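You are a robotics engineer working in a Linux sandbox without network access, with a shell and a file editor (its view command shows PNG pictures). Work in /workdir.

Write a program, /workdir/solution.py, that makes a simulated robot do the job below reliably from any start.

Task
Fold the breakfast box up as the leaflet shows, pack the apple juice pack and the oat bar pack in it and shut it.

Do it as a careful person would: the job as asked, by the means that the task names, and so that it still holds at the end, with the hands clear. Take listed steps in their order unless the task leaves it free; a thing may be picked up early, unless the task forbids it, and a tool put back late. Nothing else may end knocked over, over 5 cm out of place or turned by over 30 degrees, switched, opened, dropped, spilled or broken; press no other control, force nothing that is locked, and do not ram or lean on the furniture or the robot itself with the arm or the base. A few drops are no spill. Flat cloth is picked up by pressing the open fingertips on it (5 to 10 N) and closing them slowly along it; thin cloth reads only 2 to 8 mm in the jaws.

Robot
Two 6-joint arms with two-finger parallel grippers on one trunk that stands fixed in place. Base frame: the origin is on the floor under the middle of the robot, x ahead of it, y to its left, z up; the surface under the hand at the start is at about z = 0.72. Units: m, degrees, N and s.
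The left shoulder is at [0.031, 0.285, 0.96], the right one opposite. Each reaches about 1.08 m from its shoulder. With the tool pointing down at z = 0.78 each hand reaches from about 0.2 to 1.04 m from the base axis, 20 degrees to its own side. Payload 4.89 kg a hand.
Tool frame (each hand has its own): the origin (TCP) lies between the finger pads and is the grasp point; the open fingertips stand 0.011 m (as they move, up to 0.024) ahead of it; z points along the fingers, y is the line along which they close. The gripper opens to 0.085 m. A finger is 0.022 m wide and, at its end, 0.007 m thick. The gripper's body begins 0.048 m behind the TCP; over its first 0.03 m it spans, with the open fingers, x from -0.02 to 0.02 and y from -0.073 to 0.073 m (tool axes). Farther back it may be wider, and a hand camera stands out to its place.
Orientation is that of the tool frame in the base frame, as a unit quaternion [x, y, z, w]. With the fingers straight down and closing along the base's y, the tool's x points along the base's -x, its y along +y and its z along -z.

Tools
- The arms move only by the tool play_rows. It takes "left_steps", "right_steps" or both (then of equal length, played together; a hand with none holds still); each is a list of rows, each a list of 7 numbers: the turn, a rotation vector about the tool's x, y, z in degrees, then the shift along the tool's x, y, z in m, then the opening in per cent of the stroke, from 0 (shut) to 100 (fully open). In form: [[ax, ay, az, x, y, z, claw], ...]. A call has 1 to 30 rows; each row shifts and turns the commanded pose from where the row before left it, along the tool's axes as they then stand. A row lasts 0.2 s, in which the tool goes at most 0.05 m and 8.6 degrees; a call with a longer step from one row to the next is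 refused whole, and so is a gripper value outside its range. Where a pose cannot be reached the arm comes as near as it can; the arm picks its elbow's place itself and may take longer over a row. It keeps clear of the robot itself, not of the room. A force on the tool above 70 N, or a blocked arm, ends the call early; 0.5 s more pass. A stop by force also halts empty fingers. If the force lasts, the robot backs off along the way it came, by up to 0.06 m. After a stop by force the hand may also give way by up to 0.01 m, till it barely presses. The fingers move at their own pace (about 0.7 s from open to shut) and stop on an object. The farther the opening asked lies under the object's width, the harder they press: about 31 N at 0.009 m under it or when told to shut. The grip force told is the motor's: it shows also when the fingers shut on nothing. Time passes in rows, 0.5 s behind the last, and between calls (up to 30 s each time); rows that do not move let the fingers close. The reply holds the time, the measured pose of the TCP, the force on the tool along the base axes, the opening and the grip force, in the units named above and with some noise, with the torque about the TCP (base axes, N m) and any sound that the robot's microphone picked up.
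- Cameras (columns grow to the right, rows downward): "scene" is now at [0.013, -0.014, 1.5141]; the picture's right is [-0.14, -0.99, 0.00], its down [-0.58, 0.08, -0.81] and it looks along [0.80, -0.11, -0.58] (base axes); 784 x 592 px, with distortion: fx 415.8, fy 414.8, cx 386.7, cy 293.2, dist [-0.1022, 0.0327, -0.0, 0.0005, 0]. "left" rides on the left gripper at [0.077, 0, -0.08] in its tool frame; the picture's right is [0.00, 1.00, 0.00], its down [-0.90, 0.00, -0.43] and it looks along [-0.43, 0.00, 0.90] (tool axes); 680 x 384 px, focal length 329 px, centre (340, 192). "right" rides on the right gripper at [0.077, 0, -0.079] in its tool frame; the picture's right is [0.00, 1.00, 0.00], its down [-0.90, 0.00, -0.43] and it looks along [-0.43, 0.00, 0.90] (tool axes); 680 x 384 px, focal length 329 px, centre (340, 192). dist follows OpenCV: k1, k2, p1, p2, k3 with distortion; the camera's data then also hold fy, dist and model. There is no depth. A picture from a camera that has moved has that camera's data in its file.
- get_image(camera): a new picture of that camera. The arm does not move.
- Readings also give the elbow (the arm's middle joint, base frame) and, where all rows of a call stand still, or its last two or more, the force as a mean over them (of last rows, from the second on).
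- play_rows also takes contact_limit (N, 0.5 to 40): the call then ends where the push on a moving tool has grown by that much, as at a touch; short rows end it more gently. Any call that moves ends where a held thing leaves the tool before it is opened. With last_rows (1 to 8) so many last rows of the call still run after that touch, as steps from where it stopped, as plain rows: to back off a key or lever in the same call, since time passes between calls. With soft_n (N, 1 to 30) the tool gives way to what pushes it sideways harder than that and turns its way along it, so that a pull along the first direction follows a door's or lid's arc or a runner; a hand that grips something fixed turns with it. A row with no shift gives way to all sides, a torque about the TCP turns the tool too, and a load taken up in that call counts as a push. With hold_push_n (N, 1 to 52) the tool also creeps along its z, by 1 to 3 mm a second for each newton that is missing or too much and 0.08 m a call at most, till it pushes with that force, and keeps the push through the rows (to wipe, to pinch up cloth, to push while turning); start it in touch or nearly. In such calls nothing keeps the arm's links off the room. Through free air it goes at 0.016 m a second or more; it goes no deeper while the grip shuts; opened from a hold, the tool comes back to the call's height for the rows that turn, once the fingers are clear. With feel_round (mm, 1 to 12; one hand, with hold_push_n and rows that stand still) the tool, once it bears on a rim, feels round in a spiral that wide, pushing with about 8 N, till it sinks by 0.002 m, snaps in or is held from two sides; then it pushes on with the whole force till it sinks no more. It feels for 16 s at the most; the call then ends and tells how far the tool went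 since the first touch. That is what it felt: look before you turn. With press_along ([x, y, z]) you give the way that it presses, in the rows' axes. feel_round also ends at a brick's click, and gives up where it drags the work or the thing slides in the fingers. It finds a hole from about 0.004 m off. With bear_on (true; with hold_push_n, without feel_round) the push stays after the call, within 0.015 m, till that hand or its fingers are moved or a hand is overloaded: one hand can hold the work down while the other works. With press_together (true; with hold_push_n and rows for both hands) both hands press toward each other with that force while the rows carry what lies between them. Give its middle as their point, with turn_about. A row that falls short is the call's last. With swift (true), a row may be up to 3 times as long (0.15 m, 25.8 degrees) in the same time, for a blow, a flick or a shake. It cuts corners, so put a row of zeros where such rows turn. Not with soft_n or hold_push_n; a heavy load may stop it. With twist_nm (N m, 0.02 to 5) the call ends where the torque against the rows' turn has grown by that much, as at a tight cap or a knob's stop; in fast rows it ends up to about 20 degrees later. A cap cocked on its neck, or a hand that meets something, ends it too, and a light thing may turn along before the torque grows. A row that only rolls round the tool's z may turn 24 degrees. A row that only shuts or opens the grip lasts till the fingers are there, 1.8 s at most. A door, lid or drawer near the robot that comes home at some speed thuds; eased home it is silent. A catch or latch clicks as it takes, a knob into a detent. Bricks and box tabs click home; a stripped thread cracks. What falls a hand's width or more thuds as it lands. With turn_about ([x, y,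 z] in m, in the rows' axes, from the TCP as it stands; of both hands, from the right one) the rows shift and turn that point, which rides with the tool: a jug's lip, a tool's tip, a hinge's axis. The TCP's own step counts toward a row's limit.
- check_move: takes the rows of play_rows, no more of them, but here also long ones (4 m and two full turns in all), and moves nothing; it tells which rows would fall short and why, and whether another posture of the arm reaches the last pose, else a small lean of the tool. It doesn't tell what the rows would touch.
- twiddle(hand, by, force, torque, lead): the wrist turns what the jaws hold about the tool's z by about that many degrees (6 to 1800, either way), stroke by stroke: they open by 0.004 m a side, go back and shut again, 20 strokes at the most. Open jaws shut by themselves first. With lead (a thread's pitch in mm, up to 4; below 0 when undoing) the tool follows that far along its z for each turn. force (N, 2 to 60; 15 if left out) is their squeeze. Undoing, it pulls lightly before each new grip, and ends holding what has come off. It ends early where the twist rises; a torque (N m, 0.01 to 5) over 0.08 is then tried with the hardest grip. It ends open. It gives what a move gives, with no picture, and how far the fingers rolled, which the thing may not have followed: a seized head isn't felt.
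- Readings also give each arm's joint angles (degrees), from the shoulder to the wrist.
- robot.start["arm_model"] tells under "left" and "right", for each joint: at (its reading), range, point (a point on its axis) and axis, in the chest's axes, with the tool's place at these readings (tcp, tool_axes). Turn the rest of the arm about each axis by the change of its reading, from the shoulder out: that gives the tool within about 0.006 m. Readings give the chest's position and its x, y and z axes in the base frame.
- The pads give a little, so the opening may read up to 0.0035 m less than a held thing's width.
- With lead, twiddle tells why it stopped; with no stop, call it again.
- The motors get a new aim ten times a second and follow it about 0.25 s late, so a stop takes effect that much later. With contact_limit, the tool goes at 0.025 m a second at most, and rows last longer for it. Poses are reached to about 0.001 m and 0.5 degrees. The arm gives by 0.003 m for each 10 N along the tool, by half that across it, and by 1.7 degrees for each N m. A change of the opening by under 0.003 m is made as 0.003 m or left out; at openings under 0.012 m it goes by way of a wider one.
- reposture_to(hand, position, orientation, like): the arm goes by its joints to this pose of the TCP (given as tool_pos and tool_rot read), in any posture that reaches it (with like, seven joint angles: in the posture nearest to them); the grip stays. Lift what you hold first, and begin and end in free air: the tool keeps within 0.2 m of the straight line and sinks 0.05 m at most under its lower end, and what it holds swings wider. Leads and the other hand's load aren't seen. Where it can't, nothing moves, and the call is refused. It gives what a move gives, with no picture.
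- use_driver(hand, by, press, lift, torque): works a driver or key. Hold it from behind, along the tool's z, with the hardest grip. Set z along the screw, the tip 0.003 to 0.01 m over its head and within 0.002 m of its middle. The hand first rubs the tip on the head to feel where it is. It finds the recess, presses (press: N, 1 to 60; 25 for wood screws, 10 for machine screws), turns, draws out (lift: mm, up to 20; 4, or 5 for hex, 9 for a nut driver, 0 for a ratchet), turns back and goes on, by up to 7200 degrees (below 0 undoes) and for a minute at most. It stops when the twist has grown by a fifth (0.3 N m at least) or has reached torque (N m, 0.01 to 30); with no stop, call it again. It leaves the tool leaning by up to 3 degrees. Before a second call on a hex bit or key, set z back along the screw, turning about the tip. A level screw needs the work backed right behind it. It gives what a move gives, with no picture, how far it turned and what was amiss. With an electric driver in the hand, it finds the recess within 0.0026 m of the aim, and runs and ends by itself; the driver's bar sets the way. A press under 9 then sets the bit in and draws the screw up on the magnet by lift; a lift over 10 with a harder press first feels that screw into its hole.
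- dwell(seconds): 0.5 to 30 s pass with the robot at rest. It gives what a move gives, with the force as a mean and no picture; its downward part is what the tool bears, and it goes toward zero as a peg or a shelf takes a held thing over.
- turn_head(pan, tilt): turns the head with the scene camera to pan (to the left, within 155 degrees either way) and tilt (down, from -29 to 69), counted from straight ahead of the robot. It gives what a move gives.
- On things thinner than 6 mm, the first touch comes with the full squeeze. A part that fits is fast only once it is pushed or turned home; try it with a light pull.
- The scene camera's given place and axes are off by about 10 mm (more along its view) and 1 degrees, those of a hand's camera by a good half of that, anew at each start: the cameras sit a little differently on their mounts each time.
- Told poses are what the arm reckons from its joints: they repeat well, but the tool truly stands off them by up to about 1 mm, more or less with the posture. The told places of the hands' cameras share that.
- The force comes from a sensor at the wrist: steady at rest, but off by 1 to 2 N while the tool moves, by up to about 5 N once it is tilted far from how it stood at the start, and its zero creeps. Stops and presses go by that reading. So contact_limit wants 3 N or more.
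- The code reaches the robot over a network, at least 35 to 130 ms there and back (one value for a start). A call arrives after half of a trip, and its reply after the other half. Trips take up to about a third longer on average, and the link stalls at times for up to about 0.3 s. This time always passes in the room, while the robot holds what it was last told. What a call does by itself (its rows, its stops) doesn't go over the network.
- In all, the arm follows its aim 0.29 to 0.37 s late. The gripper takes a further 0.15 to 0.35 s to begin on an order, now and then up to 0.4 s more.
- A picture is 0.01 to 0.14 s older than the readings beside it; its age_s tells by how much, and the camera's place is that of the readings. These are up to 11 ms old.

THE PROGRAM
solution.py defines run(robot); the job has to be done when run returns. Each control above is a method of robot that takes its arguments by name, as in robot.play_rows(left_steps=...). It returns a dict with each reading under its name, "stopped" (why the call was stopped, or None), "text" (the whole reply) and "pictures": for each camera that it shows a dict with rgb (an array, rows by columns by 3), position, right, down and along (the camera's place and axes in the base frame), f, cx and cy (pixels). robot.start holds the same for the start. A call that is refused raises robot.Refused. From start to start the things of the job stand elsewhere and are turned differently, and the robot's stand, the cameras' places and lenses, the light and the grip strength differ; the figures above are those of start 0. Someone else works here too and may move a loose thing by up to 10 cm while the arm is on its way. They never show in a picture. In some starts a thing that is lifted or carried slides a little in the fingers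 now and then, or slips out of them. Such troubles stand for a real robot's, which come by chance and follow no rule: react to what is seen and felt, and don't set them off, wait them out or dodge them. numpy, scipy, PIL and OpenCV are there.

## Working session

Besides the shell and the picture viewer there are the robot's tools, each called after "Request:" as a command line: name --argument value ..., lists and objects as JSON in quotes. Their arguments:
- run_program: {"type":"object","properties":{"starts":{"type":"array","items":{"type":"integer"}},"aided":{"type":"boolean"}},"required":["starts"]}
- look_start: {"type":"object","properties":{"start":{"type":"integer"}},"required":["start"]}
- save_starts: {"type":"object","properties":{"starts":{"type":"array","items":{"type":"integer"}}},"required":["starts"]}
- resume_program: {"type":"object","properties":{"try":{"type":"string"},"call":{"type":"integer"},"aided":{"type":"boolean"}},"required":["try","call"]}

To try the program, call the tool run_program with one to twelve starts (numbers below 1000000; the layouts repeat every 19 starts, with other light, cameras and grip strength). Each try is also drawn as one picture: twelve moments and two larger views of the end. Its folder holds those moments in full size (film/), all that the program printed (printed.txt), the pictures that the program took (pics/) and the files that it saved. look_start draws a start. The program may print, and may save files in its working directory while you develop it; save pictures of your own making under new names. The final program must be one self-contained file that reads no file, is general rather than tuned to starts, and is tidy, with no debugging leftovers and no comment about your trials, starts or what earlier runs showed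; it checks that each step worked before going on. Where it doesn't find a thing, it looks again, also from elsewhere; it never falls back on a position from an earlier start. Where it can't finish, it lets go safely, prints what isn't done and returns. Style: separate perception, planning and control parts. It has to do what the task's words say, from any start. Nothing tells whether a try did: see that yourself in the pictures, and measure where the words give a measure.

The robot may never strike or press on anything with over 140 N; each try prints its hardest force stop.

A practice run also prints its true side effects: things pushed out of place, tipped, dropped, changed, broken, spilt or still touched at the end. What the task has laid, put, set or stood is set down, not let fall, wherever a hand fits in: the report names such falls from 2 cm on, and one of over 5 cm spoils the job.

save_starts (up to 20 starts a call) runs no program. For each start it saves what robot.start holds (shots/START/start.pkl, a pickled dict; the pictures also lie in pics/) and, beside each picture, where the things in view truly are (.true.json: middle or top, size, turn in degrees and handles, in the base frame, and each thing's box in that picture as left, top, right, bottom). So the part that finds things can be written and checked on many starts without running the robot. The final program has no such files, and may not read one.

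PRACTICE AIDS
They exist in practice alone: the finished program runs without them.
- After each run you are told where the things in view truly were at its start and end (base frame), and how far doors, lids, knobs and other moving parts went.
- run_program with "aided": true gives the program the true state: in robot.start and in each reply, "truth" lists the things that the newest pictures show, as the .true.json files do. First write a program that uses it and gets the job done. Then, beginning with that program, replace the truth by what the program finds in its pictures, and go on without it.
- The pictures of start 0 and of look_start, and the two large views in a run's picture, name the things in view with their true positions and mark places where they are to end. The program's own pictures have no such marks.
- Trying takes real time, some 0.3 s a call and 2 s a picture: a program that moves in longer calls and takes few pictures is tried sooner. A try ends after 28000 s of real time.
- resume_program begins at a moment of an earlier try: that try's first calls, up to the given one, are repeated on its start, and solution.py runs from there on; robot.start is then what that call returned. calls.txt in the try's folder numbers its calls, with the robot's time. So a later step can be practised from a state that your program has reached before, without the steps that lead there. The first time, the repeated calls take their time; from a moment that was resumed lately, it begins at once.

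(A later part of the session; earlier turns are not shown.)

Request:
run_program --starts '[108,105,113,100,101,103,104,106]' --aided true

```text
start 108: the program ran to its end; ended at 544 s after 381 calls; force stops 0; side effects: togo bar broken; picture: runs/061_start108/film.png
truly, at the start (base frame, m): breakfast box middle [0.674, 0.076, 0.721], turned -56.0 degrees; apple juice pack middle [0.911, 0.388, 0.736], turned 95.0 degrees; breakfast box inside top [0.677, 0.078, 0.723], turned -56.0 degrees; oat bar pack middle [0.933, -0.168, 0.729], turned 74.0 degrees; breakfast box right front ear middle [0.661, -0.072, 0.721], turned to -0.0 degrees (shut 90.0, open 0.0); breakfast box right inner wall middle [0.786, -0.093, 0.721], turned to 0.0 degrees (shut 90.0, open 0.0); breakfast box right wall top middle [0.765, -0.062, 0.721], turned to 0.0 degrees (shut 90.0, open 0.0); breakfast box right outer wall middle [0.744, -0.03, 0.721], turned to -0.0 degrees (shut 90.0, open 0.0); breakfast box front wall middle [0.596, 0.025, 0.721], turned to 0.0 degrees (shut 90.0, open 0.0); breakfast box right back ear middle [0.815, 0.03, 0.721], turned to 0.0 degrees (shut 90.0, open 0.0); paddle wheel middle [0.631, 0.653, 0.738], turned 8.0 degrees; breakfast box back wall middle [0.752, 0.128, 0.721], turned to -0.0 degrees (shut 90.0, open 0.0); hopper lid middle [0.635, 0.55, 0.733], turned -80.0 degrees; breakfast box right lid wing middle [0.888, 0.089, 0.721], turned to 0.0 degrees (shut 90.0, open 0.0); breakfast box left front ear middle [0.532, 0.122, 0.721], turned to -0.0 degrees (shut 90.0, open 0.0); chute middle [0.73, 0.67, 0.762], turned -85.0 degrees
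truly, at the end (base frame, m): breakfast box middle [0.628, -0.002, 0.721], turned -91.0 degrees; apple juice pack middle [0.911, 0.388, 0.736], turned 95.0 degrees; breakfast box inside top [0.632, -0.002, 0.723], turned -91.0 degrees; oat bar pack middle [0.924, -0.165, 0.729], turned 83.0 degrees; hopper lid middle [0.635, 0.55, 0.733], turned -80.0 degrees; breakfast box right wall top middle [0.627, -0.092, 0.791], turned to 85.7 degrees (shut 90.0, open 0.0); breakfast box left wall top middle [0.629, 0.088, 0.79], turned to 91.7 degrees (shut 90.0, open 0.0); breakfast box left front ear middle [0.596, 0.088, 0.754], turned to 89.5 degrees (shut 90.0, open 0.0); breakfast box right lid wing middle [0.718, -0.111, 0.839], turned to 0.0 degrees (shut 90.0, open 0.0); green hopper middle [0.74, 0.565, 0.767], turned -83.0 degrees; breakfast box right outer wall middle [0.627, -0.096, 0.756], turned to 89.6 degrees (shut 90.0, open 0.0); breakfast box left lid wing middle [0.72, 0.105, 0.839], turned to 0.0 degrees (shut 90.0, open 0.0); breakfast box left outer wall middle [0.629, 0.091, 0.756], turned to 89.6 degrees (shut 90.0, open 0.0); breakfast box right inner wall middle [0.627, -0.088, 0.757], turned to 93.7 degrees (shut 90.0, open 0.0); paddle wheel middle [0.631, 0.653, 0.738], turned 8.0 degrees; breakfast box left inner wall middle [0.629, 0.084, 0.756], turned to 87.8 degrees (shut 90.0, open 0.0)
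truly, parts that move: breakfast box right front ear turns from 90 (shut) to 0 (open) degrees: -0 at the start, -69.1 to 154.6 on the way, 89.5 at the end; breakfast box right inner wall turns from 90 (shut) to 0 (open) degrees: 0 at the start, 0 to 110.1 on the way, 93.7 at the end; breakfast box right wall top turns from 90 (shut) to 0 (open) degrees: 0 at the start, 0 to 99.1 on the way, 85.7 at the end; breakfast box right outer wall turns from 90 (shut) to 0 (open) degrees: -0 at the start, -0 to 90.4 on the way, 89.6 at the end; breakfast box front wall turns from 90 (shut) to 0 (open) degrees: 0 at the start, 0 to 158.4 on the way, 90.5 at the end; breakfast box right back ear turns from 90 (shut) to 0 (open) degrees: 0 at the start, -65.3 to 146.8 on the way, 89.5 at the end; breakfast box back wall turns from 90 (shut) to 0 (open) degrees: -0 at the start, -0.9 to 159.1 on the way, 89.6 at the end; breakfast box right lid wing turns from 90 (shut) to 0 (open) degrees: 0 at the start, 0 to 0 on the way, 0 at the end
Gave up while packing the oat bar: the oat bar pack cannot be picked up.
Not done: packing the oat bar, packing the apple juice, folding the wings of the lid, shutting the lid.

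start 105: the program ran to its end; ended at 581 s after 403 calls; force stops 0; side effects: none; picture: runs/061_start105/film.png
truly, at the start (base frame, m): breakfast box middle [0.715, 0.031, 0.721], turned -89.0 degrees; apple juice pack middle [0.733, 0.367, 0.736], turned -44.0 degrees; breakfast box inside top [0.719, 0.031, 0.723], turned -89.0 degrees; oat bar pack middle [0.674, -0.266, 0.729], turned 162.0 degrees; breakfast box right front ear middle [0.625, -0.087, 0.721], turned to -0.0 degrees (shut 90.0, open 0.0); breakfast box left inner wall middle [0.713, 0.234, 0.721], turned to 0.0 degrees (shut 90.0, open 0.0); green hopper middle [0.74, 0.515, 0.767], turned -83.0 degrees; breakfast box right wall top middle [0.717, -0.135, 0.721], turned to 0.0 degrees (shut 90.0, open 0.0); breakfast box right inner wall middle [0.718, -0.173, 0.721], turned to 0.0 degrees (shut 90.0, open 0.0); breakfast box left wall top middle [0.713, 0.196, 0.721], turned to 0.0 degrees (shut 90.0, open 0.0); breakfast box right outer wall middle [0.717, -0.097, 0.721], turned to -0.0 degrees (shut 90.0, open 0.0); breakfast box front wall middle [0.622, 0.029, 0.721], turned to 0.0 degrees (shut 90.0, open 0.0); hopper lid middle [0.635, 0.5, 0.733], turned -80.0 degrees; breakfast box left outer wall middle [0.714, 0.159, 0.721], turned to -0.0 degrees (shut 90.0, open 0.0); breakfast box left front ear middle [0.622, 0.146, 0.721], turned to -0.0 degrees (shut 90.0, open 0.0); breakfast box left back ear middle [0.806, 0.148, 0.721], turned to 0.0 degrees (shut 90.0, open 0.0)
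truly, at the end (base frame, m): hopper lid middle [0.635, 0.5, 0.733], turned -80.0 degrees; paddle wheel middle [0.631, 0.603, 0.738], turned 8.0 degrees; green hopper middle [0.74, 0.515, 0.767], turned -83.0 degrees; breakfast box right wall top middle [0.643, -0.098, 0.791], turned to 81.4 degrees (shut 90.0, open 0.0); breakfast box left wall top middle [0.65, 0.082, 0.79], turned to 90.9 degrees (shut 90.0, open 0.0); breakfast box right outer wall middle [0.643, -0.101, 0.756], turned to 89.7 degrees (shut 90.0, open 0.0); breakfast box right inner wall middle [0.643, -0.094, 0.758], turned to 97.9 degrees (shut 90.0, open 0.0); breakfast box right lid wing middle [0.644, -0.09, 0.762], turned to 90.4 degrees (shut 90.0, open 0.0); breakfast box left outer wall middle [0.65, 0.085, 0.756], turned to 89.6 degrees (shut 90.0, open 0.0); breakfast box left inner wall middle [0.65, 0.078, 0.756], turned to 88.5 degrees (shut 90.0, open 0.0); chute middle [0.73, 0.62, 0.762], turned -85.0 degrees; breakfast box left lid wing middle [0.651, 0.074, 0.762], turned to 90.7 degrees (shut 90.0, open 0.0)
truly, parts that move: breakfast box right front ear turns from 90 (shut) to 0 (open) degrees: -0 at the start, -70 to 153 on the way, 89.5 at the end; breakfast box left inner wall turns from 90 (shut) to 0 (open) degrees: 0 at the start, 0 to 108.7 on the way, 88.5 at the end; breakfast box right wall top turns from 90 (shut) to 0 (open) degrees: 0 at the start, 0 to 99.1 on the way, 81.4 at the end; breakfast box right inner wall turns from 90 (shut) to 0 (open) degrees: 0 at the start, 0 to 109.6 on the way, 97.9 at the end; breakfast box left wall top turns from 90 (shut) to 0 (open) degrees: 0 at the start, 0 to 98.9 on the way, 90.9 at the end; breakfast box right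 outer wall turns from 90 (shut) to 0 (open) degrees: -0 at the start, -0 to 90.4 on the way, 89.7 at the end; breakfast box front wall turns from 90 (shut) to 0 (open) degrees: 0 at the start, 0 to 158.7 on the way, 89.3 at the end; breakfast box left outer wall turns from 90 (shut) to 0 (open) degrees: -0 at the start, -0 to 90.3 on the way, 89.6 at the end
The box is folded, packed and shut.

start 113: the program ran to its end; ended at 570 s after 388 calls; force stops 0; side effects: none; picture: runs/061_start113/film.png
truly, at the start (base frame, m): breakfast box middle [0.541, 0.041, 0.721], turned -93.0 degrees; apple juice pack middle [0.752, 0.25, 0.736], turned -72.0 degrees; breakfast box inside top [0.545, 0.041, 0.723], turned -93.0 degrees; oat bar pack middle [0.789, -0.306, 0.729], turned 107.0 degrees; breakfast box left back ear middle [0.64, 0.152, 0.721], turned to 0.0 degrees (shut 90.0, open 0.0); breakfast box left wall top middle [0.551, 0.207, 0.721], turned to 0.0 degrees (shut 90.0, open 0.0); breakfast box left inner wall middle [0.553, 0.244, 0.721], turned to 0.0 degrees (shut 90.0, open 0.0); breakfast box left outer wall middle [0.549, 0.169, 0.721], turned to -0.0 degrees (shut 90.0, open 0.0); breakfast box left lid wing middle [0.733, 0.137, 0.721], turned to 0.0 degrees (shut 90.0, open 0.0); breakfast box back wall middle [0.634, 0.035, 0.721], turned to -0.0 degrees (shut 90.0, open 0.0); breakfast box left front ear middle [0.456, 0.163, 0.721], turned to -0.0 degrees (shut 90.0, open 0.0); breakfast box lid middle [0.726, 0.03, 0.721], turned to -0.0 degrees (shut 90.0, open 0.0); breakfast box right inner wall middle [0.528, -0.162, 0.721], turned to 0.0 degrees (shut 90.0, open 0.0); breakfast box right wall top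 middle [0.531, -0.125, 0.721], turned to 0.0 degrees (shut 90.0, open 0.0); breakfast box right back ear middle [0.626, -0.081, 0.721], turned to 0.0 degrees (shut 90.0, open 0.0); breakfast box right lid wing middle [0.719, -0.078, 0.721], turned to 0.0 degrees (shut 90.0, open 0.0)
truly, at the end (base frame, m): green hopper middle [0.59, 0.515, 0.767], turned -83.0 degrees; hopper lid middle [0.485, 0.5, 0.733], turned -80.0 degrees; paddle wheel middle [0.481, 0.603, 0.738], turned 8.0 degrees; chute middle [0.58, 0.62, 0.762], turned -85.0 degrees; breakfast box right wall top middle [0.547, -0.093, 0.79], turned to 90.7 degrees (shut 90.0, open 0.0); breakfast box left wall top middle [0.554, 0.087, 0.791], turned to 89.1 degrees (shut 90.0, open 0.0); breakfast box right outer wall middle [0.547, -0.097, 0.756], turned to 89.6 degrees (shut 90.0, open 0.0); breakfast box right inner wall middle [0.547, -0.09, 0.756], turned to 88.7 degrees (shut 90.0, open 0.0); breakfast box right lid wing middle [0.549, -0.085, 0.762], turned to 91.1 degrees (shut 90.0, open 0.0); breakfast box left outer wall middle [0.554, 0.09, 0.756], turned to 89.6 degrees (shut 90.0, open 0.0); breakfast box left inner wall middle [0.554, 0.083, 0.757], turned to 90.3 degrees (shut 90.0, open 0.0); breakfast box left lid wing middle [0.555, 0.078, 0.762], turned to 90.6 degrees (shut 90.0, open 0.0); breakfast box lid middle [0.551, -0.003, 0.788], turned to 91.2 degrees (shut 90.0, open 0.0); breakfast box front wall middle [0.491, -0.001, 0.756], turned to 89.3 degrees (shut 90.0, open 0.0)
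truly, parts that move: breakfast box left back ear turns from 90 (shut) to 0 (open) degrees: 0 at the start, -70.5 to 148.3 on the way, 89.5 at the end; breakfast box left wall top turns from 90 (shut) to 0 (open) degrees: 0 at the start, 0 to 98.5 on the way, 89.1 at the end; breakfast box left inner wall turns from 90 (shut) to 0 (open) degrees: 0 at the start, 0 to 109.6 on the way, 90.3 at the end; breakfast box left outer wall turns from 90 (shut) to 0 (open) degrees: -0 at the start, -0 to 90.3 on the way, 89.6 at the end; breakfast box left lid wing turns from 90 (shut) to 0 (open) degrees: 0 at the start, 0 to 155.5 on the way, 90.6 at the end; breakfast box back wall turns from 90 (shut) to 0 (open) degrees: -0 at the start, -0.8 to 158.8 on the way, 91.1 at the end; breakfast box left front ear turns from 90 (shut) to 0 (open) degrees: -0 at the start, -69.8 to 151.1 on the way, 89.5 at the end; breakfast box lid turns from 90 (shut) to 0 (open) degrees: -0 at the start, -65.1 to 91.2 on the way, 91.2 at the end
The box is folded, packed and shut.

start 100: the program ran to its end; ended at 579 s after 372 calls; force stops 0; side effects: none; picture: runs/061_start100/film.png
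truly, at the start (base frame, m): breakfast box middle [0.687, -0.039, 0.721], turned -89.0 degrees; apple juice pack middle [0.734, 0.388, 0.736], turned -99.0 degrees; breakfast box inside top [0.691, -0.039, 0.723], turned -89.0 degrees; oat bar pack middle [0.843, -0.302, 0.729], turned -100.0 degrees; breakfast box right inner wall middle [0.69, -0.242, 0.721], turned to 0.0 degrees (shut 90.0, open 0.0); breakfast box right wall top middle [0.69, -0.205, 0.721], turned to 0.0 degrees (shut 90.0, open 0.0); breakfast box right front ear middle [0.597, -0.157, 0.721], turned to -0.0 degrees (shut 90.0, open 0.0); breakfast box right outer wall middle [0.689, -0.167, 0.721], turned to -0.0 degrees (shut 90.0, open 0.0); breakfast box right back ear middle [0.781, -0.153, 0.721], turned to 0.0 degrees (shut 90.0, open 0.0); breakfast box left front ear middle [0.592, 0.076, 0.721], turned to -0.0 degrees (shut 90.0, open 0.0); breakfast box front wall middle [0.593, -0.041, 0.721], turned to 0.0 degrees (shut 90.0, open 0.0); breakfast box left inner wall middle [0.683, 0.164, 0.721], turned to 0.0 degrees (shut 90.0, open 0.0); breakfast box left wall top middle [0.683, 0.127, 0.721], turned to 0.0 degrees (shut 90.0, open 0.0); breakfast box left outer wall middle [0.684, 0.089, 0.721], turned to -0.0 degrees (shut 90.0, open 0.0); breakfast box right lid wing middle [0.874, -0.143, 0.721], turned to 0.0 degrees (shut 90.0, open 0.0); breakfast box back wall middle [0.78, -0.037, 0.721], turned to -0.0 degrees (shut 90.0, open 0.0)
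truly, at the end (base frame, m): hopper lid middle [0.585, 0.5, 0.733], turned -80.0 degrees; green hopper middle [0.69, 0.515, 0.767], turned -83.0 degrees; paddle wheel middle [0.581, 0.603, 0.738], turned 8.0 degrees; breakfast box right wall top middle [0.587, -0.092, 0.791], turned to 90.2 degrees (shut 90.0, open 0.0); breakfast box left wall top middle [0.588, 0.088, 0.79], turned to 92.7 degrees (shut 90.0, open 0.0); breakfast box right outer wall middle [0.587, -0.095, 0.756], turned to 89.6 degrees (shut 90.0, open 0.0); breakfast box left outer wall middle [0.588, 0.092, 0.756], turned to 89.6 degrees (shut 90.0, open 0.0); breakfast box right inner wall middle [0.587, -0.088, 0.757], turned to 89.2 degrees (shut 90.0, open 0.0); breakfast box right lid wing middle [0.588, -0.084, 0.762], turned to 90.9 degrees (shut 90.0, open 0.0); chute middle [0.68, 0.62, 0.762], turned -85.0 degrees; breakfast box left inner wall middle [0.588, 0.084, 0.756], turned to 86.7 degrees (shut 90.0, open 0.0); breakfast box left lid wing middle [0.59, 0.08, 0.762], turned to 90.5 degrees (shut 90.0, open 0.0); breakfast box lid middle [0.588, -0.002, 0.788], turned to 91.2 degrees (shut 90.0, open 0.0); breakfast box front wall middle [0.528, -0.002, 0.756], turned to 89.3 degrees (shut 90.0, open 0.0)
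truly, parts that move: breakfast box right inner wall turns from 90 (shut) to 0 (open) degrees: 0 at the start, 0 to 109.6 on the way, 89.2 at the end; breakfast box right wall top turns from 90 (shut) to 0 (open) degrees: 0 at the start, 0 to 99 on the way, 90.2 at the end; breakfast box right front ear turns from 90 (shut) to 0 (open) degrees: -0 at the start, -70.6 to 150.5 on the way, 89.5 at the end; breakfast box right outer wall turns from 90 (shut) to 0 (open) degrees: -0 at the start, -0 to 90.3 on the way, 89.6 at the end; breakfast box right back ear turns from 90 (shut) to 0 (open) degrees: 0 at the start, -64.5 to 148.7 on the way, 89.5 at the end; breakfast box left front ear turns from 90 (shut) to 0 (open) degrees: -0 at the start, -70.6 to 151 on the way, 89.5 at the end; breakfast box front wall turns from 90 (shut) to 0 (open) degrees: 0 at the start, 0 to 158.9 on the way, 89.3 at the end; breakfast box left inner wall turns from 90 (shut) to 0 (open) degrees: 0 at the start, 0 to 109.7 on the way, 86.7 at the end
The box is folded, packed and shut.

start 101: the program ran to its end; ended at 556 s after 365 calls; force stops 0; side effects: none; picture: runs/061_start101/film.png
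truly, at the start (base frame, m): breakfast box middle [0.628, 0.075, 0.721], turned -93.0 degrees; apple juice pack middle [0.676, 0.404, 0.736], turned 17.0 degrees; breakfast box inside top [0.632, 0.074, 0.723], turned -93.0 degrees; oat bar pack middle [0.888, -0.26, 0.729], turned -136.0 degrees; breakfast box right inner wall middle [0.615, -0.128, 0.721], turned to 0.0 degrees (shut 90.0, open 0.0); breakfast box right wall top middle [0.618, -0.091, 0.721], turned to 0.0 degrees (shut 90.0, open 0.0); breakfast box right outer wall middle [0.62, -0.053, 0.721], turned to -0.0 degrees (shut 90.0, open 0.0); breakfast box right back ear middle [0.713, -0.047, 0.721], turned to 0.0 degrees (shut 90.0, open 0.0); breakfast box left inner wall middle [0.64, 0.277, 0.721], turned to 0.0 degrees (shut 90.0, open 0.0); green hopper middle [0.64, 0.515, 0.767], turned -83.0 degrees; breakfast box left wall top middle [0.638, 0.24, 0.721], turned to 0.0 degrees (shut 90.0, open 0.0); breakfast box right lid wing middle [0.807, -0.044, 0.721], turned to 0.0 degrees (shut 90.0, open 0.0); breakfast box right front ear middle [0.529, -0.036, 0.721], turned to -0.0 degrees (shut 90.0, open 0.0); breakfast box left outer wall middle [0.636, 0.202, 0.721], turned to -0.0 degrees (shut 90.0, open 0.0); breakfast box left front ear middle [0.543, 0.196, 0.721], turned to -0.0 degrees (shut 90.0, open 0.0); breakfast box left back ear middle [0.727, 0.185, 0.721], turned to 0.0 degrees (shut 90.0, open 0.0)
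truly, at the end (base frame, m): hopper lid middle [0.535, 0.5, 0.733], turned -80.0 degrees; green hopper middle [0.64, 0.515, 0.767], turned -83.0 degrees; paddle wheel middle [0.531, 0.603, 0.738], turned 8.0 degrees; breakfast box right wall top middle [0.544, -0.092, 0.79], turned to 92.4 degrees (shut 90.0, open 0.0); breakfast box left wall top middle [0.549, 0.089, 0.791], turned to 89.7 degrees (shut 90.0, open 0.0); chute middle [0.63, 0.62, 0.762], turned -85.0 degrees; breakfast box right outer wall middle [0.544, -0.095, 0.756], turned to 89.6 degrees (shut 90.0, open 0.0); breakfast box left outer wall middle [0.549, 0.092, 0.756], turned to 89.6 degrees (shut 90.0, open 0.0); breakfast box right lid wing middle [0.545, -0.084, 0.762], turned to 89.7 degrees (shut 90.0, open 0.0); breakfast box right inner wall middle [0.544, -0.088, 0.756], turned to 87.0 degrees (shut 90.0, open 0.0); breakfast box left inner wall middle [0.549, 0.085, 0.757], turned to 89.7 degrees (shut 90.0, open 0.0); breakfast box left lid wing middle [0.55, 0.08, 0.762], turned to 90.2 degrees (shut 90.0, open 0.0); breakfast box lid middle [0.547, -0.002, 0.788], turned to 91.2 degrees (shut 90.0, open 0.0); breakfast box front wall middle [0.487, 0.0, 0.756], turned to 89.3 degrees (shut 90.0, open 0.0)
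truly, parts that move: breakfast box right inner wall turns from 90 (shut) to 0 (open) degrees: 0 at the start, 0 to 108.5 on the way, 87 at the end; breakfast box right wall top turns from 90 (shut) to 0 (open) degrees: 0 at the start, 0 to 99.2 on the way, 92.4 at the end; breakfast box right outer wall turns from 90 (shut) to 0 (open) degrees: -0 at the start, -0 to 90.4 on the way, 89.6 at the end; breakfast box right back ear turns from 90 (shut) to 0 (open) degrees: 0 at the start, -64.6 to 146 on the way, 89.5 at the end; breakfast box left inner wall turns from 90 (shut) to 0 (open) degrees: 0 at the start, 0 to 108.5 on the way, 89.7 at the end; breakfast box left wall top turns from 90 (shut) to 0 (open) degrees: 0 at the start, 0 to 99.5 on the way, 89.7 at the end; breakfast box right lid wing turns from 90 (shut) to 0 (open) degrees: 0 at the start, 0 to 154.3 on the way, 89.7 at the end; breakfast box right front ear turns from 90 (shut) to 0 (open) degrees: -0 at the start, -68.7 to 154.4 on the way, 89.5 at the end
The box is folded, packed and shut.

start 103: the program ran to its end; ended at 568 s after 365 calls; force stops 0; side effects: none; picture: runs/061_start103/film.png
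truly, at the start (base frame, m): breakfast box middle [0.635, 0.081, 0.721], turned -78.0 degrees; apple juice pack middle [0.915, 0.263, 0.736], turned 177.0 degrees; breakfast box inside top [0.639, 0.082, 0.723], turned -78.0 degrees; oat bar pack middle [0.94, -0.204, 0.729], turned 28.0 degrees; green hopper middle [0.69, 0.515, 0.767], turned -83.0 degrees; hopper lid middle [0.585, 0.5, 0.733], turned -80.0 degrees; breakfast box left inner wall middle [0.594, 0.28, 0.721], turned to 0.0 degrees (shut 90.0, open 0.0); breakfast box left wall top middle [0.602, 0.243, 0.721], turned to 0.0 degrees (shut 90.0, open 0.0); breakfast box left back ear middle [0.702, 0.214, 0.721], turned to 0.0 degrees (shut 90.0, open 0.0); chute middle [0.68, 0.62, 0.762], turned -85.0 degrees; breakfast box left lid wing middle [0.795, 0.224, 0.721], turned to 0.0 degrees (shut 90.0, open 0.0); breakfast box left outer wall middle [0.609, 0.206, 0.721], turned to -0.0 degrees (shut 90.0, open 0.0); paddle wheel middle [0.581, 0.603, 0.738], turned 8.0 degrees; breakfast box right inner wall middle [0.677, -0.118, 0.721], turned to 0.0 degrees (shut 90.0, open 0.0); breakfast box right wall top middle [0.669, -0.081, 0.721], turned to 0.0 degrees (shut 90.0, open 0.0); breakfast box right front ear middle [0.569, -0.052, 0.721], turned to -0.0 degrees (shut 90.0, open 0.0)
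truly, at the end (base frame, m): hopper lid middle [0.585, 0.5, 0.733], turned -80.0 degrees; green hopper middle [0.69, 0.515, 0.767], turned -83.0 degrees; paddle wheel middle [0.581, 0.603, 0.738], turned 8.0 degrees; breakfast box right wall top middle [0.583, -0.094, 0.791], turned to 86.5 degrees (shut 90.0, open 0.0); breakfast box left wall top middle [0.584, 0.087, 0.79], turned to 91.5 degrees (shut 90.0, open 0.0); breakfast box right outer wall middle [0.583, -0.097, 0.756], turned to 89.6 degrees (shut 90.0, open 0.0); breakfast box right inner wall middle [0.583, -0.09, 0.757], turned to 92.9 degrees (shut 90.0, open 0.0); breakfast box left outer wall middle [0.584, 0.09, 0.756], turned to 89.6 degrees (shut 90.0, open 0.0); breakfast box right lid wing middle [0.584, -0.085, 0.762], turned to 91.0 degrees (shut 90.0, open 0.0); chute middle [0.68, 0.62, 0.762], turned -85.0 degrees; breakfast box left lid wing middle [0.585, 0.079, 0.762], turned to 89.5 degrees (shut 90.0, open 0.0); breakfast box left inner wall middle [0.584, 0.083, 0.756], turned to 87.9 degrees (shut 90.0, open 0.0); breakfast box lid middle [0.584, -0.003, 0.788], turned to 91.2 degrees (shut 90.0, open 0.0); breakfast box front wall middle [0.524, -0.003, 0.756], turned to 89.3 degrees (shut 90.0, open 0.0)
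truly, parts that move: breakfast box left inner wall turns from 90 (shut) to 0 (open) degrees: 0 at the start, 0 to 109.7 on the way, 87.9 at the end; breakfast box left wall top turns from 90 (shut) to 0 (open) degrees: 0 at the start, 0 to 99.3 on the way, 91.5 at the end; breakfast box left back ear turns from 90 (shut) to 0 (open) degrees: 0 at the start, -71.8 to 149 on the way, 89.5 at the end; breakfast box left lid wing turns from 90 (shut) to 0 (open) degrees: 0 at the start, 0 to 153 on the way, 89.5 at the end; breakfast box left outer wall turns from 90 (shut) to 0 (open) degrees: -0 at the start, -0 to 90.3 on the way, 89.6 at the end; breakfast box right inner wall turns from 90 (shut) to 0 (open) degrees: 0 at the start, 0 to 109.1 on the way, 92.9 at the end; breakfast box right wall top turns from 90 (shut) to 0 (open) degrees: 0 at the start, 0 to 99.2 on the way, 86.5 at the end; breakfast box right front ear turns from 90 (shut) to 0 (open) degrees: -0 at the start, -70.4 to 155 on the way, 89.5 at the end
The box is folded, packed and shut.

start 104: the program ran to its end; ended at 79 s after 68 calls; force stops 0; side effects: none; picture: runs/061_start104/film.png
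truly, at the start (base frame, m): breakfast box middle [0.641, -0.095, 0.721], turned -82.0 degrees; apple juice pack middle [0.801, 0.161, 0.736], turned -72.0 degrees; breakfast box inside top [0.645, -0.095, 0.723], turned -82.0 degrees; oat bar pack middle [0.872, -0.292, 0.729], turned -58.0 degrees; breakfast box right inner wall middle [0.671, -0.296, 0.721], turned to 0.0 degrees (shut 90.0, open 0.0); breakfast box right front ear middle [0.567, -0.224, 0.721], turned to -0.0 degrees (shut 90.0, open 0.0); breakfast box right wall top middle [0.665, -0.259, 0.721], turned to 0.0 degrees (shut 90.0, open 0.0); breakfast box left inner wall middle [0.611, 0.105, 0.721], turned to 0.0 degrees (shut 90.0, open 0.0); green hopper middle [0.69, 0.365, 0.767], turned -83.0 degrees; breakfast box right outer wall middle [0.66, -0.222, 0.721], turned to -0.0 degrees (shut 90.0, open 0.0); breakfast box left wall top middle [0.616, 0.069, 0.721], turned to 0.0 degrees (shut 90.0, open 0.0); hopper lid middle [0.585, 0.35, 0.733], turned -80.0 degrees; breakfast box left outer wall middle [0.622, 0.031, 0.721], turned to -0.0 degrees (shut 90.0, open 0.0); breakfast box left front ear middle [0.533, 0.006, 0.721], turned to -0.0 degrees (shut 90.0, open 0.0); breakfast box left back ear middle [0.715, 0.033, 0.721], turned to 0.0 degrees (shut 90.0, open 0.0); breakfast box right back ear middle [0.749, -0.197, 0.721], turned to 0.0 degrees (shut 90.0, open 0.0)
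truly, at the end (base frame, m): breakfast box middle [0.537, 0.0, 0.722], turned -91.0 degrees; apple juice pack middle [0.838, 0.188, 0.736], turned -71.0 degrees; breakfast box inside top [0.541, 0.0, 0.723], turned -91.0 degrees; oat bar pack middle [0.872, -0.292, 0.729], turned -58.0 degrees; paddle wheel middle [0.581, 0.453, 0.738], turned 8.0 degrees; hopper lid middle [0.585, 0.35, 0.733], turned -80.0 degrees; green hopper middle [0.69, 0.365, 0.767], turned -83.0 degrees; chute middle [0.68, 0.47, 0.762], turned -85.0 degrees; breakfast box right inner wall middle [0.534, -0.203, 0.722], turned to 0.0 degrees (shut 90.0, open 0.0); breakfast box left inner wall middle [0.54, 0.203, 0.722], turned to -0.0 degrees (shut 90.0, open 0.0); breakfast box right wall top middle [0.534, -0.166, 0.722], turned to 0.1 degrees (shut 90.0, open 0.0); breakfast box left wall top middle [0.539, 0.166, 0.722], turned to 0.1 degrees (shut 90.0, open 0.0); breakfast box right outer wall middle [0.535, -0.128, 0.722], turned to 0.0 degrees (shut 90.0, open 0.0); breakfast box left outer wall middle [0.539, 0.128, 0.722], turned to 0.0 degrees (shut 90.0, open 0.0); breakfast box left front ear middle [0.446, 0.118, 0.722], turned to 0.0 degrees (shut 90.0, open 0.0); breakfast box right front ear middle [0.443, -0.115, 0.722], turned to 0.0 degrees (shut 90.0, open 0.0)
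truly, parts that move: breakfast box right inner wall turns from 90 (shut) to 0 (open) degrees: 0 at the start, 0 to 0 on the way, 0 at the end; breakfast box right front ear turns from 90 (shut) to 0 (open) degrees: -0 at the start, -0 to -0 on the way, 0 at the end; breakfast box right wall top turns from 90 (shut) to 0 (open) degrees: 0 at the start, 0 to 0.1 on the way, 0.1 at the end; breakfast box left inner wall turns from 90 (shut) to 0 (open) degrees: 0 at the start, 0 to 0 on the way, -0 at the end; breakfast box right outer wall turns from 90 (shut) to 0 (open) degrees: -0 at the start, -0 to -0 on the way, 0 at the end; breakfast box left wall top turns from 90 (shut) to 0 (open) degrees: 0 at the start, 0 to 0.1 on the way, 0.1 at the end; breakfast box left outer wall turns from 90 (shut) to 0 (open) degrees: -0 at the start, -0 to -0 on the way, 0 at the end; breakfast box left front ear turns from 90 (shut) to 0 (open) degrees: -0 at the start, -0 to -0 on the way, 0 at the end
Gave up while folding the back wall: the hand finds no hold on the box.
Not done: folding the back wall, folding the front wall, folding the ears in, folding the side walls, packing the oat bar, packing the apple juice, folding the wings of the lid, shutting the lid.

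start 106: the program ran to its end; ended at 591 s after 415 calls; force stops 0; side effects: none; picture: runs/061_start106/film.png
truly, at the start (base frame, m): breakfast box middle [0.64, -0.018, 0.721], turned -122.0 degrees; apple juice pack middle [0.656, 0.258, 0.736], turned 59.0 degrees; breakfast box inside top [0.643, -0.02, 0.723], turned -122.0 degrees; oat bar pack middle [0.642, -0.334, 0.729], turned -102.0 degrees; breakfast box right lid wing middle [0.739, -0.208, 0.721], turned to 0.0 degrees (shut 90.0, open 0.0); green hopper middle [0.64, 0.365, 0.767], turned -83.0 degrees; breakfast box right back ear middle [0.656, -0.165, 0.721], turned to 0.0 degrees (shut 90.0, open 0.0); breakfast box left front ear middle [0.624, 0.13, 0.721], turned to -0.0 degrees (shut 90.0, open 0.0); hopper lid middle [0.535, 0.35, 0.733], turned -80.0 degrees; breakfast box right inner wall middle [0.532, -0.19, 0.721], turned to 0.0 degrees (shut 90.0, open 0.0); breakfast box right wall top middle [0.551, -0.158, 0.721], turned to 0.0 degrees (shut 90.0, open 0.0); breakfast box right outer wall middle [0.572, -0.126, 0.721], turned to -0.0 degrees (shut 90.0, open 0.0); breakfast box lid middle [0.797, -0.117, 0.721], turned to -0.0 degrees (shut 90.0, open 0.0); breakfast box left inner wall middle [0.748, 0.154, 0.721], turned to 0.0 degrees (shut 90.0, open 0.0); breakfast box tuck flap middle [0.871, -0.164, 0.721], turned to -0.0 degrees (shut 90.0, open 0.0); breakfast box left wall top middle [0.728, 0.122, 0.721], turned to 0.0 degrees (shut 90.0, open 0.0)
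truly, at the end (base frame, m): paddle wheel middle [0.531, 0.453, 0.738], turned 8.0 degrees; hopper lid middle [0.535, 0.35, 0.733], turned -80.0 degrees; green hopper middle [0.64, 0.365, 0.767], turned -83.0 degrees; chute middle [0.63, 0.47, 0.762], turned -85.0 degrees; breakfast box right wall top middle [0.551, -0.113, 0.79], turned to 90.8 degrees (shut 90.0, open 0.0); breakfast box right outer wall middle [0.551, -0.116, 0.756], turned to 89.6 degrees (shut 90.0, open 0.0); breakfast box right lid wing middle [0.552, -0.105, 0.762], turned to 89.3 degrees (shut 90.0, open 0.0); breakfast box right inner wall middle [0.551, -0.109, 0.756], turned to 88.6 degrees (shut 90.0, open 0.0); breakfast box left wall top middle [0.551, 0.068, 0.791], turned to 89.5 degrees (shut 90.0, open 0.0); breakfast box left outer wall middle [0.551, 0.071, 0.756], turned to 89.6 degrees (shut 90.0, open 0.0); breakfast box left inner wall middle [0.551, 0.064, 0.757], turned to 89.9 degrees (shut 90.0, open 0.0); breakfast box left lid wing middle [0.553, 0.059, 0.762], turned to 90.3 degrees (shut 90.0, open 0.0); breakfast box lid middle [0.552, -0.022, 0.788], turned to 91.2 degrees (shut 90.0, open 0.0); breakfast box front wall middle [0.492, -0.022, 0.756], turned to 89.3 degrees (shut 90.0, open 0.0); dispenser stand middle [0.697, 0.65, 0.772], turned -90.0 degrees; breakfast box back wall middle [0.61, -0.022, 0.756], turned to 91.1 degrees (shut 90.0, open 0.0)
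truly, parts that move: breakfast box right lid wing turns from 90 (shut) to 0 (open) degrees: 0 at the start, 0 to 155.7 on the way, 89.3 at the end; breakfast box right back ear turns from 90 (shut) to 0 (open) degrees: 0 at the start, -63.5 to 147.1 on the way, 89.5 at the end; breakfast box left front ear turns from 90 (shut) to 0 (open) degrees: -0 at the start, -71.8 to 151.9 on the way, 89.5 at the end; breakfast box right inner wall turns from 90 (shut) to 0 (open) degrees: 0 at the start, 0 to 99.9 on the way, 88.6 at the end; breakfast box right wall top turns from 90 (shut) to 0 (open) degrees: 0 at the start, 0 to 99.1 on the way, 90.8 at the end; breakfast box right outer wall turns from 90 (shut) to 0 (open) degrees: -0 at the start, -0 to 90.3 on the way, 89.6 at the end; breakfast box lid turns from 90 (shut) to 0 (open) degrees: -0 at the start, -65.3 to 91.2 on the way, 91.2 at the end; breakfast box left inner wall turns from 90 (shut) to 0 (open) degrees: 0 at the start, 0 to 113.6 on the way, 89.9 at the end
The box is folded, packed and shut.
```

```bash
cd /workdir && tail -8 runs/061_start104/log.txt | cut -c1-220; echo; awk '$1>372' runs/061_start108/log.txt | cut -c1-190 | head -62
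```

```text
   66.6 _play3:1911<get_under_lid:1553 l n=11 e=[-0.4 -0.3 -0.7] F=[0.0, 0.9, -0.4] w=43.1 g=0.0 r n=11 e=[-0.3  0.1  1.3] F=[-0.9, -2.7, 2.2] w=0.0 g=24.4  
67 #18 locate get_under_lid 0.5380 -0.0009 -90.8 err 1.0 -0.9 0.2 
   68.1 _play3:1911<hold_down:1434 l n=1 e=[-0.3 -0.4  0.7] F=[0.3, 0.1, 0.4] w=43.1 g=0.1  
   69.5 _play3:1911<hold_down:1435 l n=3 e=[ 0.  -0.3  2.1] F=[-0.2, 1.4, 5.4] w=43.1 g=0.4  
   72.0 _play3:1911<bear_on:1440 l n=4 e=[ 0.1 -0.3 -0.1] F=[0.3, -0.1, 4.0] w=45.2 g=4.3  
   73.6 _play3:1911<let_go:1446 l n=1 e=[-0.2  0.4 -4.3] F=[0.5, -0.2, -0.2] w=47.7 g=0.1  
   74.5 _play3:1911<let_go:1446 r n=1 e=[-0.2  0.2  0.4] F=[-0.5, -2.9, 1.7] w=0.0 g=24.9  
   78.9 _play3:1911<park:1424 l n=18 e=[ 1.8  1.1 -0.8] F=[0.6, -0.4, -0.1] w=85.1 g=0.0 r n=18 e=[-0.5  1.4 -0.4] F=[0.7, -0.2, -0.1] w=85.1 g=0.1  

   372.3 _play3:1911<squeeze:1715 r n=4 e=[-0.1  0.2 -0.5] F=[-0.5, 0.2, 0.3] w=37.6 g=0.0  stopped in row 4 (right hand): the held thing left the tool; the commanded pose is now the measure
   373.2 _play3:1911<squeeze:1715 r n=1 e=[-0.1  0.1 -0.2] F=[-0.3, 0.0, 0.3] w=37.6 g=0.0  
   375.1 _play3:1911<squeeze:1714 r n=4 e=[0.  0.1 0. ] F=[-0.4, 0.3, 0.1] w=43.6 g=0.0  
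   377.0 _play3:1911<squeeze:1715 r n=4 e=[ 0.  -0.1  0. ] F=[-0.4, -0.3, 0.2] w=36.4 g=0.0  
   378.9 _play3:1911<squeeze:1714 r n=4 e=[0.  0.1 0. ] F=[-0.4, 0.1, 0.5] w=43.6 g=0.1  
   380.7 _play3:1911<squeeze:1715 r n=4 e=[0. 0. 0.] F=[-0.4, 0.3, 0.3] w=35.6 g=0.2  
   382.6 _play3:1911<squeeze:1714 r n=4 e=[0. 0. 0.] F=[-0.4, 0.1, 0.4] w=43.6 g=0.0  
   384.3 _play3:1911<squeeze:1715 r n=4 e=[0. 0. 0.] F=[0.0, 0.3, 0.6] w=35.6 g=0.5  
   386.2 _play3:1911<squeeze:1714 r n=4 e=[0. 0. 0.] F=[-0.5, 0.0, -0.1] w=42.8 g=0.0  
   388.6 _play3:1911<squeeze:1715 r n=4 e=[0.1 0.  0.2] F=[-0.6, 0.1, 0.2] w=37.2 g=0.2  stopped in row 4 (right hand): the held thing left the tool; the commanded pose is now the measured o
   389.5 _play3:1911<squeeze:1715 r n=1 e=[0.2 0.  0.4] F=[-0.3, 0.3, 0.2] w=34.4 g=0.1  
   391.6 _play3:1911<pick_up:1691 r n=4 e=[0. 0. 0.] F=[-0.4, -0.2, -0.2] w=64.4 g=0.0  
   393.3 _play3:1911<pick_up:1692 r n=5 e=[-0.4 -0.1 -0.7] F=[0.0, -0.5, -0.3] w=64.4 g=0.1  
393 #38 find_pack put_in_box oat ['right'] 0.9313 -0.1642 258.6 roll 0 err -1.7 3.8 1.6
   394.4 _play3:1911<straddle:1704 r n=1 e=[-0.1 -0.2  0.6] F=[0.0, 0.3, 0.1] w=64.4 g=0.1  
394 #39 find_pack pick_up oat ['right'] 0.9308 -0.1649 258.6 roll 0 err -2.2 3.1 1.6
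   395.9 _play3:1911<straddle:1704 r n=3 e=[0.  0.4 0.1] F=[0.9, -0.4, 0.6] w=64.4 g=0.1  
396 #40 find_pack pick_up oat ['right'] 0.9312 -0.1657 259.8 roll 0 err -1.8 2.3 2.8
   397.2 _play3:1911<straddle:1704 r n=2 e=[0.4 0.2 0.4] F=[0.0, 0.1, 0.4] w=64.4 g=0.1  
397 #41 find_pack pick_up oat ['right'] 0.9299 -0.1671 259.8 roll 0 err -3.1 0.9 2.8
   399.6 _play3:1911<straddle:1704 r n=7 e=[ 0.8  0.3 -0.9] F=[0.3, -0.9, -0.5] w=64.4 g=0.2  
400 #42 find_pack pick_up oat ['right'] 0.9297 -0.1682 259.8 roll 0 err -3.3 -0.2 2.8
   401.8 _play3:1911<squeeze:1714 r n=4 e=[ 0.  -0.1  0.1] F=[0.4, -0.8, -0.4] w=43.6 g=0.0  
   403.7 _play3:1911<squeeze:1715 r n=4 e=[0. 0. 0.] F=[0.2, -1.0, -0.4] w=37.6 g=0.0  
   405.5 _play3:1911<squeeze:1714 r n=4 e=[0. 0. 0.] F=[0.8, -1.2, 0.0] w=43.6 g=0.2  
   407.6 _play3:1911<squeeze:1715 r n=4 e=[0. 0. 0.] F=[0.6, -0.9, 0.2] w=36.4 g=0.0  
   409.3 _play3:1911<squeeze:1714 r n=4 e=[0. 0. 0.] F=[0.4, -1.2, -0.3] w=43.6 g=0.0  
   411.2 _play3:1911<squeeze:1715 r n=4 e=[0. 0. 0.] F=[0.3, -0.8, -0.4] w=35.6 g=0.0  
   413.1 _play3:1911<squeeze:1714 r n=4 e=[0. 0. 0.] F=[0.6, -0.8, -0.2] w=43.6 g=0.0  
   414.9 _play3:1911<squeeze:1715 r n=4 e=[0. 0. 0.] F=[0.4, -1.3, 0.0] w=35.6 g=0.0  
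   416.8 _play3:1911<squeeze:1714 r n=4 e=[0. 0. 0.] F=[0.4, -1.0, -0.1] w=43.6 g=0.2  
   418.8 _play3:1911<squeeze:1715 r n=4 e=[0.  0.1 0.1] F=[0.3, -1.1, -0.1] w=34.8 g=0.5  
   420.8 _play3:1911<pick_up:1691 r n=4 e=[0. 0. 0.] F=[0.2, -0.8, -0.4] w=64.4 g=0.1  
   422.5 _play3:1911<pick_up:1692 r n=5 e=[ 0.2 -0.9  0.3] F=[-0.1, 0.1, -0.4] w=64.4 g=0.0  
422 #43 find_pack put_in_box oat ['right'] 0.9292 -0.1641 261.0 roll 0 err -1.8 2.9 3.0
   423.6 _play3:1911<straddle:1704 r n=1 e=[-0.7  0.4 -0. ] F=[0.2, 0.0, 0.3] w=64.4 g=0.2  
424 #44 find_pack pick_up oat ['right'] 0.9294 -0.1638 261.0 roll 0 err -1.6 3.2 3.0
   425.2 _play3:1911<straddle:1704 r n=3 e=[-0.3  0.3  0.4] F=[-0.3, -0.5, 1.1] w=64.4 g=0.1  
425 #45 find_pack pick_up oat ['right'] 0.9294 -0.1646 261.0 roll 0 err -1.6 2.4 3.0
   426.5 _play3:1911<straddle:1704 r n=2 e=[-0.2  0.  -0.2] F=[-0.2, -0.7, 0.0] w=64.4 g=0.0  
426 #46 find_pack pick_up oat ['right'] 0.9287 -0.1641 262.2 roll 0 err -2.3 2.9 4.2
   428.6 _play3:1911<straddle:1704 r n=6 e=[ 0.2 -0.  -0.4] F=[0.3, 0.1, 0.6] w=64.4 g=0.0  
429 #47 find_pack pick_up oat ['right'] 0.9283 -0.1665 262.2 roll 0 err -2.7 0.5 4.2
   430.9 _play3:1911<squeeze:1714 r n=4 e=[0.  0.  0.1] F=[0.5, -0.1, 0.5] w=43.6 g=0.0  
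   432.6 _play3:1911<squeeze:1715 r n=4 e=[ 0.   0.  -0.1] F=[0.4, -0.1, 0.5] w=37.6 g=0.1  
   434.5 _play3:1911<squeeze:1714 r n=4 e=[0.  0.  0.1] F=[0.3, 0.0, 0.4] w=43.6 g=0.0  
   436.4 _play3:1911<squeeze:1715 r n=4 e=[0. 0. 0.] F=[0.1, -0.3, 0.9] w=36.4 g=0.1  
   438.2 _play3:1911<squeeze:1714 r n=4 e=[0. 0. 0.] F=[0.1, -0.1, 0.3] w=43.6 g=0.1  
   440.1 _play3:1911<squeeze:1715 r n=4 e=[0. 0. 0.] F=[0.3, -0.2, 0.8] w=35.6 g=0.0  
   442.0 _play3:1911<squeeze:1714 r n=4 e=[0. 0. 0.] F=[0.2, -0.3, 0.3] w=43.6 g=0.1  
   443.7 _play3:1911<squeeze:1715 r n=4 e=[0. 0. 0.] F=[0.2, 0.0, 0.5] w=35.6 g=0.0  
   445.7 _play3:1911<squeeze:1714 r n=4 e=[0. 0. 0.] F=[0.5, -0.2, 0.7] w=43.6 g=0.1  
   447.6 _play3:1911<squeeze:1715 r n=4 e=[0. 0. 0.] F=[0.1, -0.4, 0.8] w=34.8 g=0.3  
   449.6 _play3:1911<pick_up:1691 r n=4 e=[0. 0. 0.] F=[0.0, 0.0, 0.7] w=64.8 g=0.1  
   451.3 _play3:1911<pick_up:1692 r n=5 e=[-0.1  0.   0.7] F=[-0.2, -0.4, -1.0] w=64.8 g=0.0  
451 #48 find_pack put_in_box oat ['right'] 0.9271 -0.1636 262.2 roll 0 err -1.9 2.4 2.2
   452.6 _play3:1911<straddle:1704 r n=1 e=[ 0.4  0.5 -0.1] F=[0.4, -0.2, -0.1] w=64.8 g=0.0  
453 #49 find_pack pick_up oat ['right'] 0.9266 -0.1638 262.2 roll 0 err -2.4 2.2 2.2
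   454.1 _play3:1911<straddle:1704 r n=3 e=[-0.4  0.4  0.1] F=[-0.3, 0.5, 0.2] w=64.8 g=0.1  
454 #50 find_pack pick_up oat ['right'] 0.9271 -0.1642 262.2 roll 0 err -1.9 1.8 2.2
   455.4 _play3:1911<straddle:1704 r n=2 e=[-0.7 -0.3  0.1] F=[-0.1, 0.2, 1.0] w=64.8 g=0.2  
455 #51 find_pack pick_up oat ['right'] 0.9273 -0.1657 262.2 roll 0 err -1.7 0.3 2.2
```

```bash
cd /workdir && for s in 105 108 103 106; do echo $s; grep press_tabs runs/061_start$s/log.txt | sed 's/press_tabs_home:[0-9]*<fold_side_wall:[0-9]*//; s/relax:[0-9]*<press_tabs_home:[0-9]*/relax/' | cut -c1-120; done
```

```text
105
   286.5 _play3:1911<press_tabs_home:1655 l n=3 e=[0.2 0.1 0.1] F=[-1.6, -0.9, 2.4] w=9.4 g=6.6  
   288.2 _play3:1911<press_tabs_home:1662 l n=5 e=[ 1.  -0.1  4.5] F=[-1.1, 0.7, 12.0] w=9.7 g=7.6 click, click 
   289.4 _play3:1911<press_tabs_home:1662 l n=3 e=[1.1 0.1 8.2] F=[0.0, 1.3, 19.9] w=9.4 g=7.1  
   290.5 _play3:1911<press_tabs_home:1662 l n=2 e=[ 0.9  0.  12.3] F=[-1.6, 1.9, 30.0] w=9.4 g=6.7  
   291.3 _play3:1911<press_tabs_home:1662 l n=1 e=[ 0.8  0.  14.4] F=[-2.3, 2.7, 35.6] w=9.7 g=6.9  
   294.9 _play3:1911<press_tabs_home:1664 l n=4 e=[0.1 0.1 0.4] F=[0.0, -0.4, 5.9] w=26.1 g=0.0  
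   358.3 _play3:1911<press_tabs_home:1655 r n=3 e=[ 0.4 -0.6 -0.2] F=[2.6, -3.7, 2.5] w=9.4 g=27.7  
   359.9 _play3:1911<press_tabs_home:1662 r n=5 e=[-0.1  0.2 12.9] F=[-2.7, -6.8, 30.1] w=9.7 g=27.9  
   361.0 _play3:1911<press_tabs_home:1662 r n=2 e=[-0.2  0.2 16.7] F=[-4.4, -8.6, 39.5] w=9.7 g=29.7 click, click 
   364.9 _play3:1911<press_tabs_home:1664 r n=4 e=[-0.3 -0.1  0. ] F=[-0.2, -0.1, -0.8] w=25.4 g=0.0  
108
   258.7 _play3:1911<press_tabs_home:1655 l n=3 e=[-0.2 -0.9 -0.2] F=[-0.3, -6.7, -0.4] w=9.2 g=5.6  
   260.4 _play3:1911<press_tabs_home:1662 l n=5 e=[ 1.1 -0.7  3.7] F=[1.5, -5.7, 6.7] w=9.2 g=6.0 click, click 
   261.7 _play3:1911<press_tabs_home:1662 l n=3 e=[ 1.  -0.6  7.6] F=[-1.3, -4.5, 16.0] w=9.2 g=4.9  
   263.0 _play3:1911<press_tabs_home:1662 l n=3 e=[ 0.8 -1.  12.8] F=[-2.6, -4.0, 27.2] w=9.6 g=4.9  
   264.0 _play3:1911<press_tabs_home:1662 l n=2 e=[ 0.8 -1.  15.5] F=[-3.6, -2.9, 34.3] w=9.6 g=5.2  
   268.0 _play3:1911<press_tabs_home:1664 l n=4 e=[-0.3  0.1  0.3] F=[-1.2, -0.3, 1.9] w=26.0 g=0.1  
   329.8 _play3:1911<press_tabs_home:1655 r n=3 e=[ 0.3 -0.3  1.8] F=[3.4, 0.9, 5.4] w=9.6 g=23.1  
   331.5 _play3:1911<press_tabs_home:1662 r n=5 e=[ 0.3 -0.1 10.7] F=[-0.5, -2.5, 26.2] w=9.6 g=24.0 click, click 
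   332.6 _play3:1911<press_tabs_home:1662 r n=2 e=[ 0.1 -0.2 10.8] F=[0.2, -3.4, 26.6] w=9.6 g=23.3  
   333.6 _play3:1911<press_tabs_home:1662 r n=2 e=[ 0.2 -0.2 10.6] F=[-0.7, -3.1, 26.2] w=9.6 g=23.3  
   334.7 _play3:1911<press_tabs_home:1662 r n=2 e=[ 0.4 -0.2 10.5] F=[-0.5, -3.1, 27.1] w=9.6 g=23.8  
   335.8 _play3:1911<press_tabs_home:1662 r n=2 e=[ 0.6 -0.3 13. ] F=[-1.3, -3.7, 33.1] w=9.6 g=22.8  
   336.7 _play3:1911<press_tabs_home:1662 r n=1 e=[ 0.6 -0.3 14.1] F=[-1.6, -4.0, 35.6] w=9.6 g=22.5  
   340.7 _play3:1911<press_tabs_home:1664 r n=4 e=[-0.8  0.1  0.5] F=[-2.2, -0.4, 0.9] w=25.6 g=0.2  
103
   264.7 _play3:1911<press_tabs_home:1655 l n=3 e=[-0.  -0.3 -0.5] F=[1.1, -3.5, -0.9] w=9.2 g=4.9  
   266.5 _play3:1911<press_tabs_home:1662 l n=5 e=[ 0.2 -0.1  5.5] F=[-0.2, -2.5, 8.8] w=9.2 g=6.2 click, click 
   267.9 _play3:1911<press_tabs_home:1662 l n=3 e=[0.2 0.2 9. ] F=[-1.7, -1.4, 18.4] w=9.2 g=5.6  
   269.1 _play3:1911<press_tabs_home:1662 l n=2 e=[ 0.1 -0.1 13.6] F=[-3.8, -0.4, 30.6] w=9.5 g=5.0  
   270.1 _play3:1911<press_tabs_home:1662 l n=1 e=[ 0.1 -0.1 15.5] F=[-3.5, 0.0, 33.9] w=9.5 g=6.0  
   273.7 _play3:1911<press_tabs_home:1664 l n=4 e=[-0.3  0.8  0.7] F=[0.2, 0.0, 1.2] w=26.0 g=0.1  
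   337.9 _play3:1911<press_tabs_home:1655 r n=4 e=[ 0.3 -0.1  2.3] F=[0.5, 3.5, 7.3] w=11.2 g=11.0  
   339.5 _play3:1911<press_tabs_home:1655 r n=3 e=[ 0.3 -0.4  2.2] F=[0.6, 1.1, 7.8] w=10.0 g=18.0  
   341.3 _play3:1911<press_tabs_home:1662 r n=5 e=[ 0.4 -0.5 11.2] F=[-2.4, 0.4, 27.1] w=10.0 g=18.1 click, click 
   342.5 _play3:1911<press_tabs_home:1662 r n=2 e=[ 0.8 -0.5 11.5] F=[-0.5, 0.5, 27.4] w=10.0 g=17.9  
   343.7 _play3:1911<press_tabs_home:1662 r n=2 e=[ 1.  -0.6 11. ] F=[0.1, 0.4, 27.3] w=10.0 g=18.1  
   344.9 _play3:1911<press_tabs_home:1662 r n=2 e=[ 1.1 -0.5 11. ] F=[-0.6, 0.6, 27.3] w=9.5 g=18.2  
   346.1 _play3:1911<press_tabs_home:1662 r n=2 e=[ 1.1 -0.5 11.8] F=[-0.8, -0.1, 28.8] w=9.5 g=17.8  
   347.1 _play3:1911<press_tabs_home:1662 r n=1 e=[ 1.1 -0.5 14. ] F=[-1.9, -0.6, 34.4] w=9.5 g=17.2  
   350.9 _play3:1911<press_tabs_home:1664 r n=4 e=[-0.4  0.   0.3] F=[0.6, 0.2, -0.1] w=25.5 g=0.1  
106
   311.1 _play3:1911<press_tabs_home:1655 l n=3 e=[ 0.  -0.  -0.4] F=[-0.3, 1.7, 0.2] w=9.6 g=7.1  
   312.7 _play3:1911<press_tabs_home:1662 l n=5 e=[0.5 0.1 6.5] F=[-0.5, 3.1, 11.5] w=9.6 g=8.0  
   314.2 _play3:1911<press_tabs_home:1662 l n=4 e=[ 0.5  0.2 13.5] F=[-0.5, 6.1, 28.8] w=9.6 g=7.1  
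   315.4 _play3:1911<press_tabs_home:1662 l n=3 e=[ 0.5 -0.1 17.2] F=[-4.8, 6.5, 39.3] w=9.6 g=8.6 click, click 
   318.8 _play3:1911<press_tabs_home:1664 l n=4 e=[ 0.2 -0.2  0.9] F=[-0.2, 0.1, -0.3] w=26.0 g=0.0  
   380.5 _play3:1911<press_tabs_home:1655 r n=3 e=[-0.2  0.6  0.2] F=[0.2, 5.5, 1.5] w=9.6 g=6.1 click, click 
   382.0 _play3:1911<press_tabs_home:1662 r n=4 e=[0.4 0.2 4.6] F=[0.2, 3.2, 11.8] w=9.6 g=6.4  
   383.2 _play3:1911<press_tabs_home:1662 r n=3 e=[0.6 0.2 4.7] F=[-0.1, 3.5, 11.5] w=9.6 g=6.5  
   384.5 _play3:1911<press_tabs_home:1662 r n=3 e=[ 0.5  0.2 10.5] F=[0.3, 2.2, 27.3] w=9.6 g=5.9  
   385.6 _play3:1911<press_tabs_home:1662 r n=2 e=[ 0.5  0.2 13.2] F=[0.0, 1.9, 34.3] w=9.6 g=5.6  
   389.1 _play3:1911<press_tabs_home:1664 r n=4 e=[-0.3 -0.2  0.8] F=[0.9, 1.9, 2.2] w=26.0 g=0.0  
```

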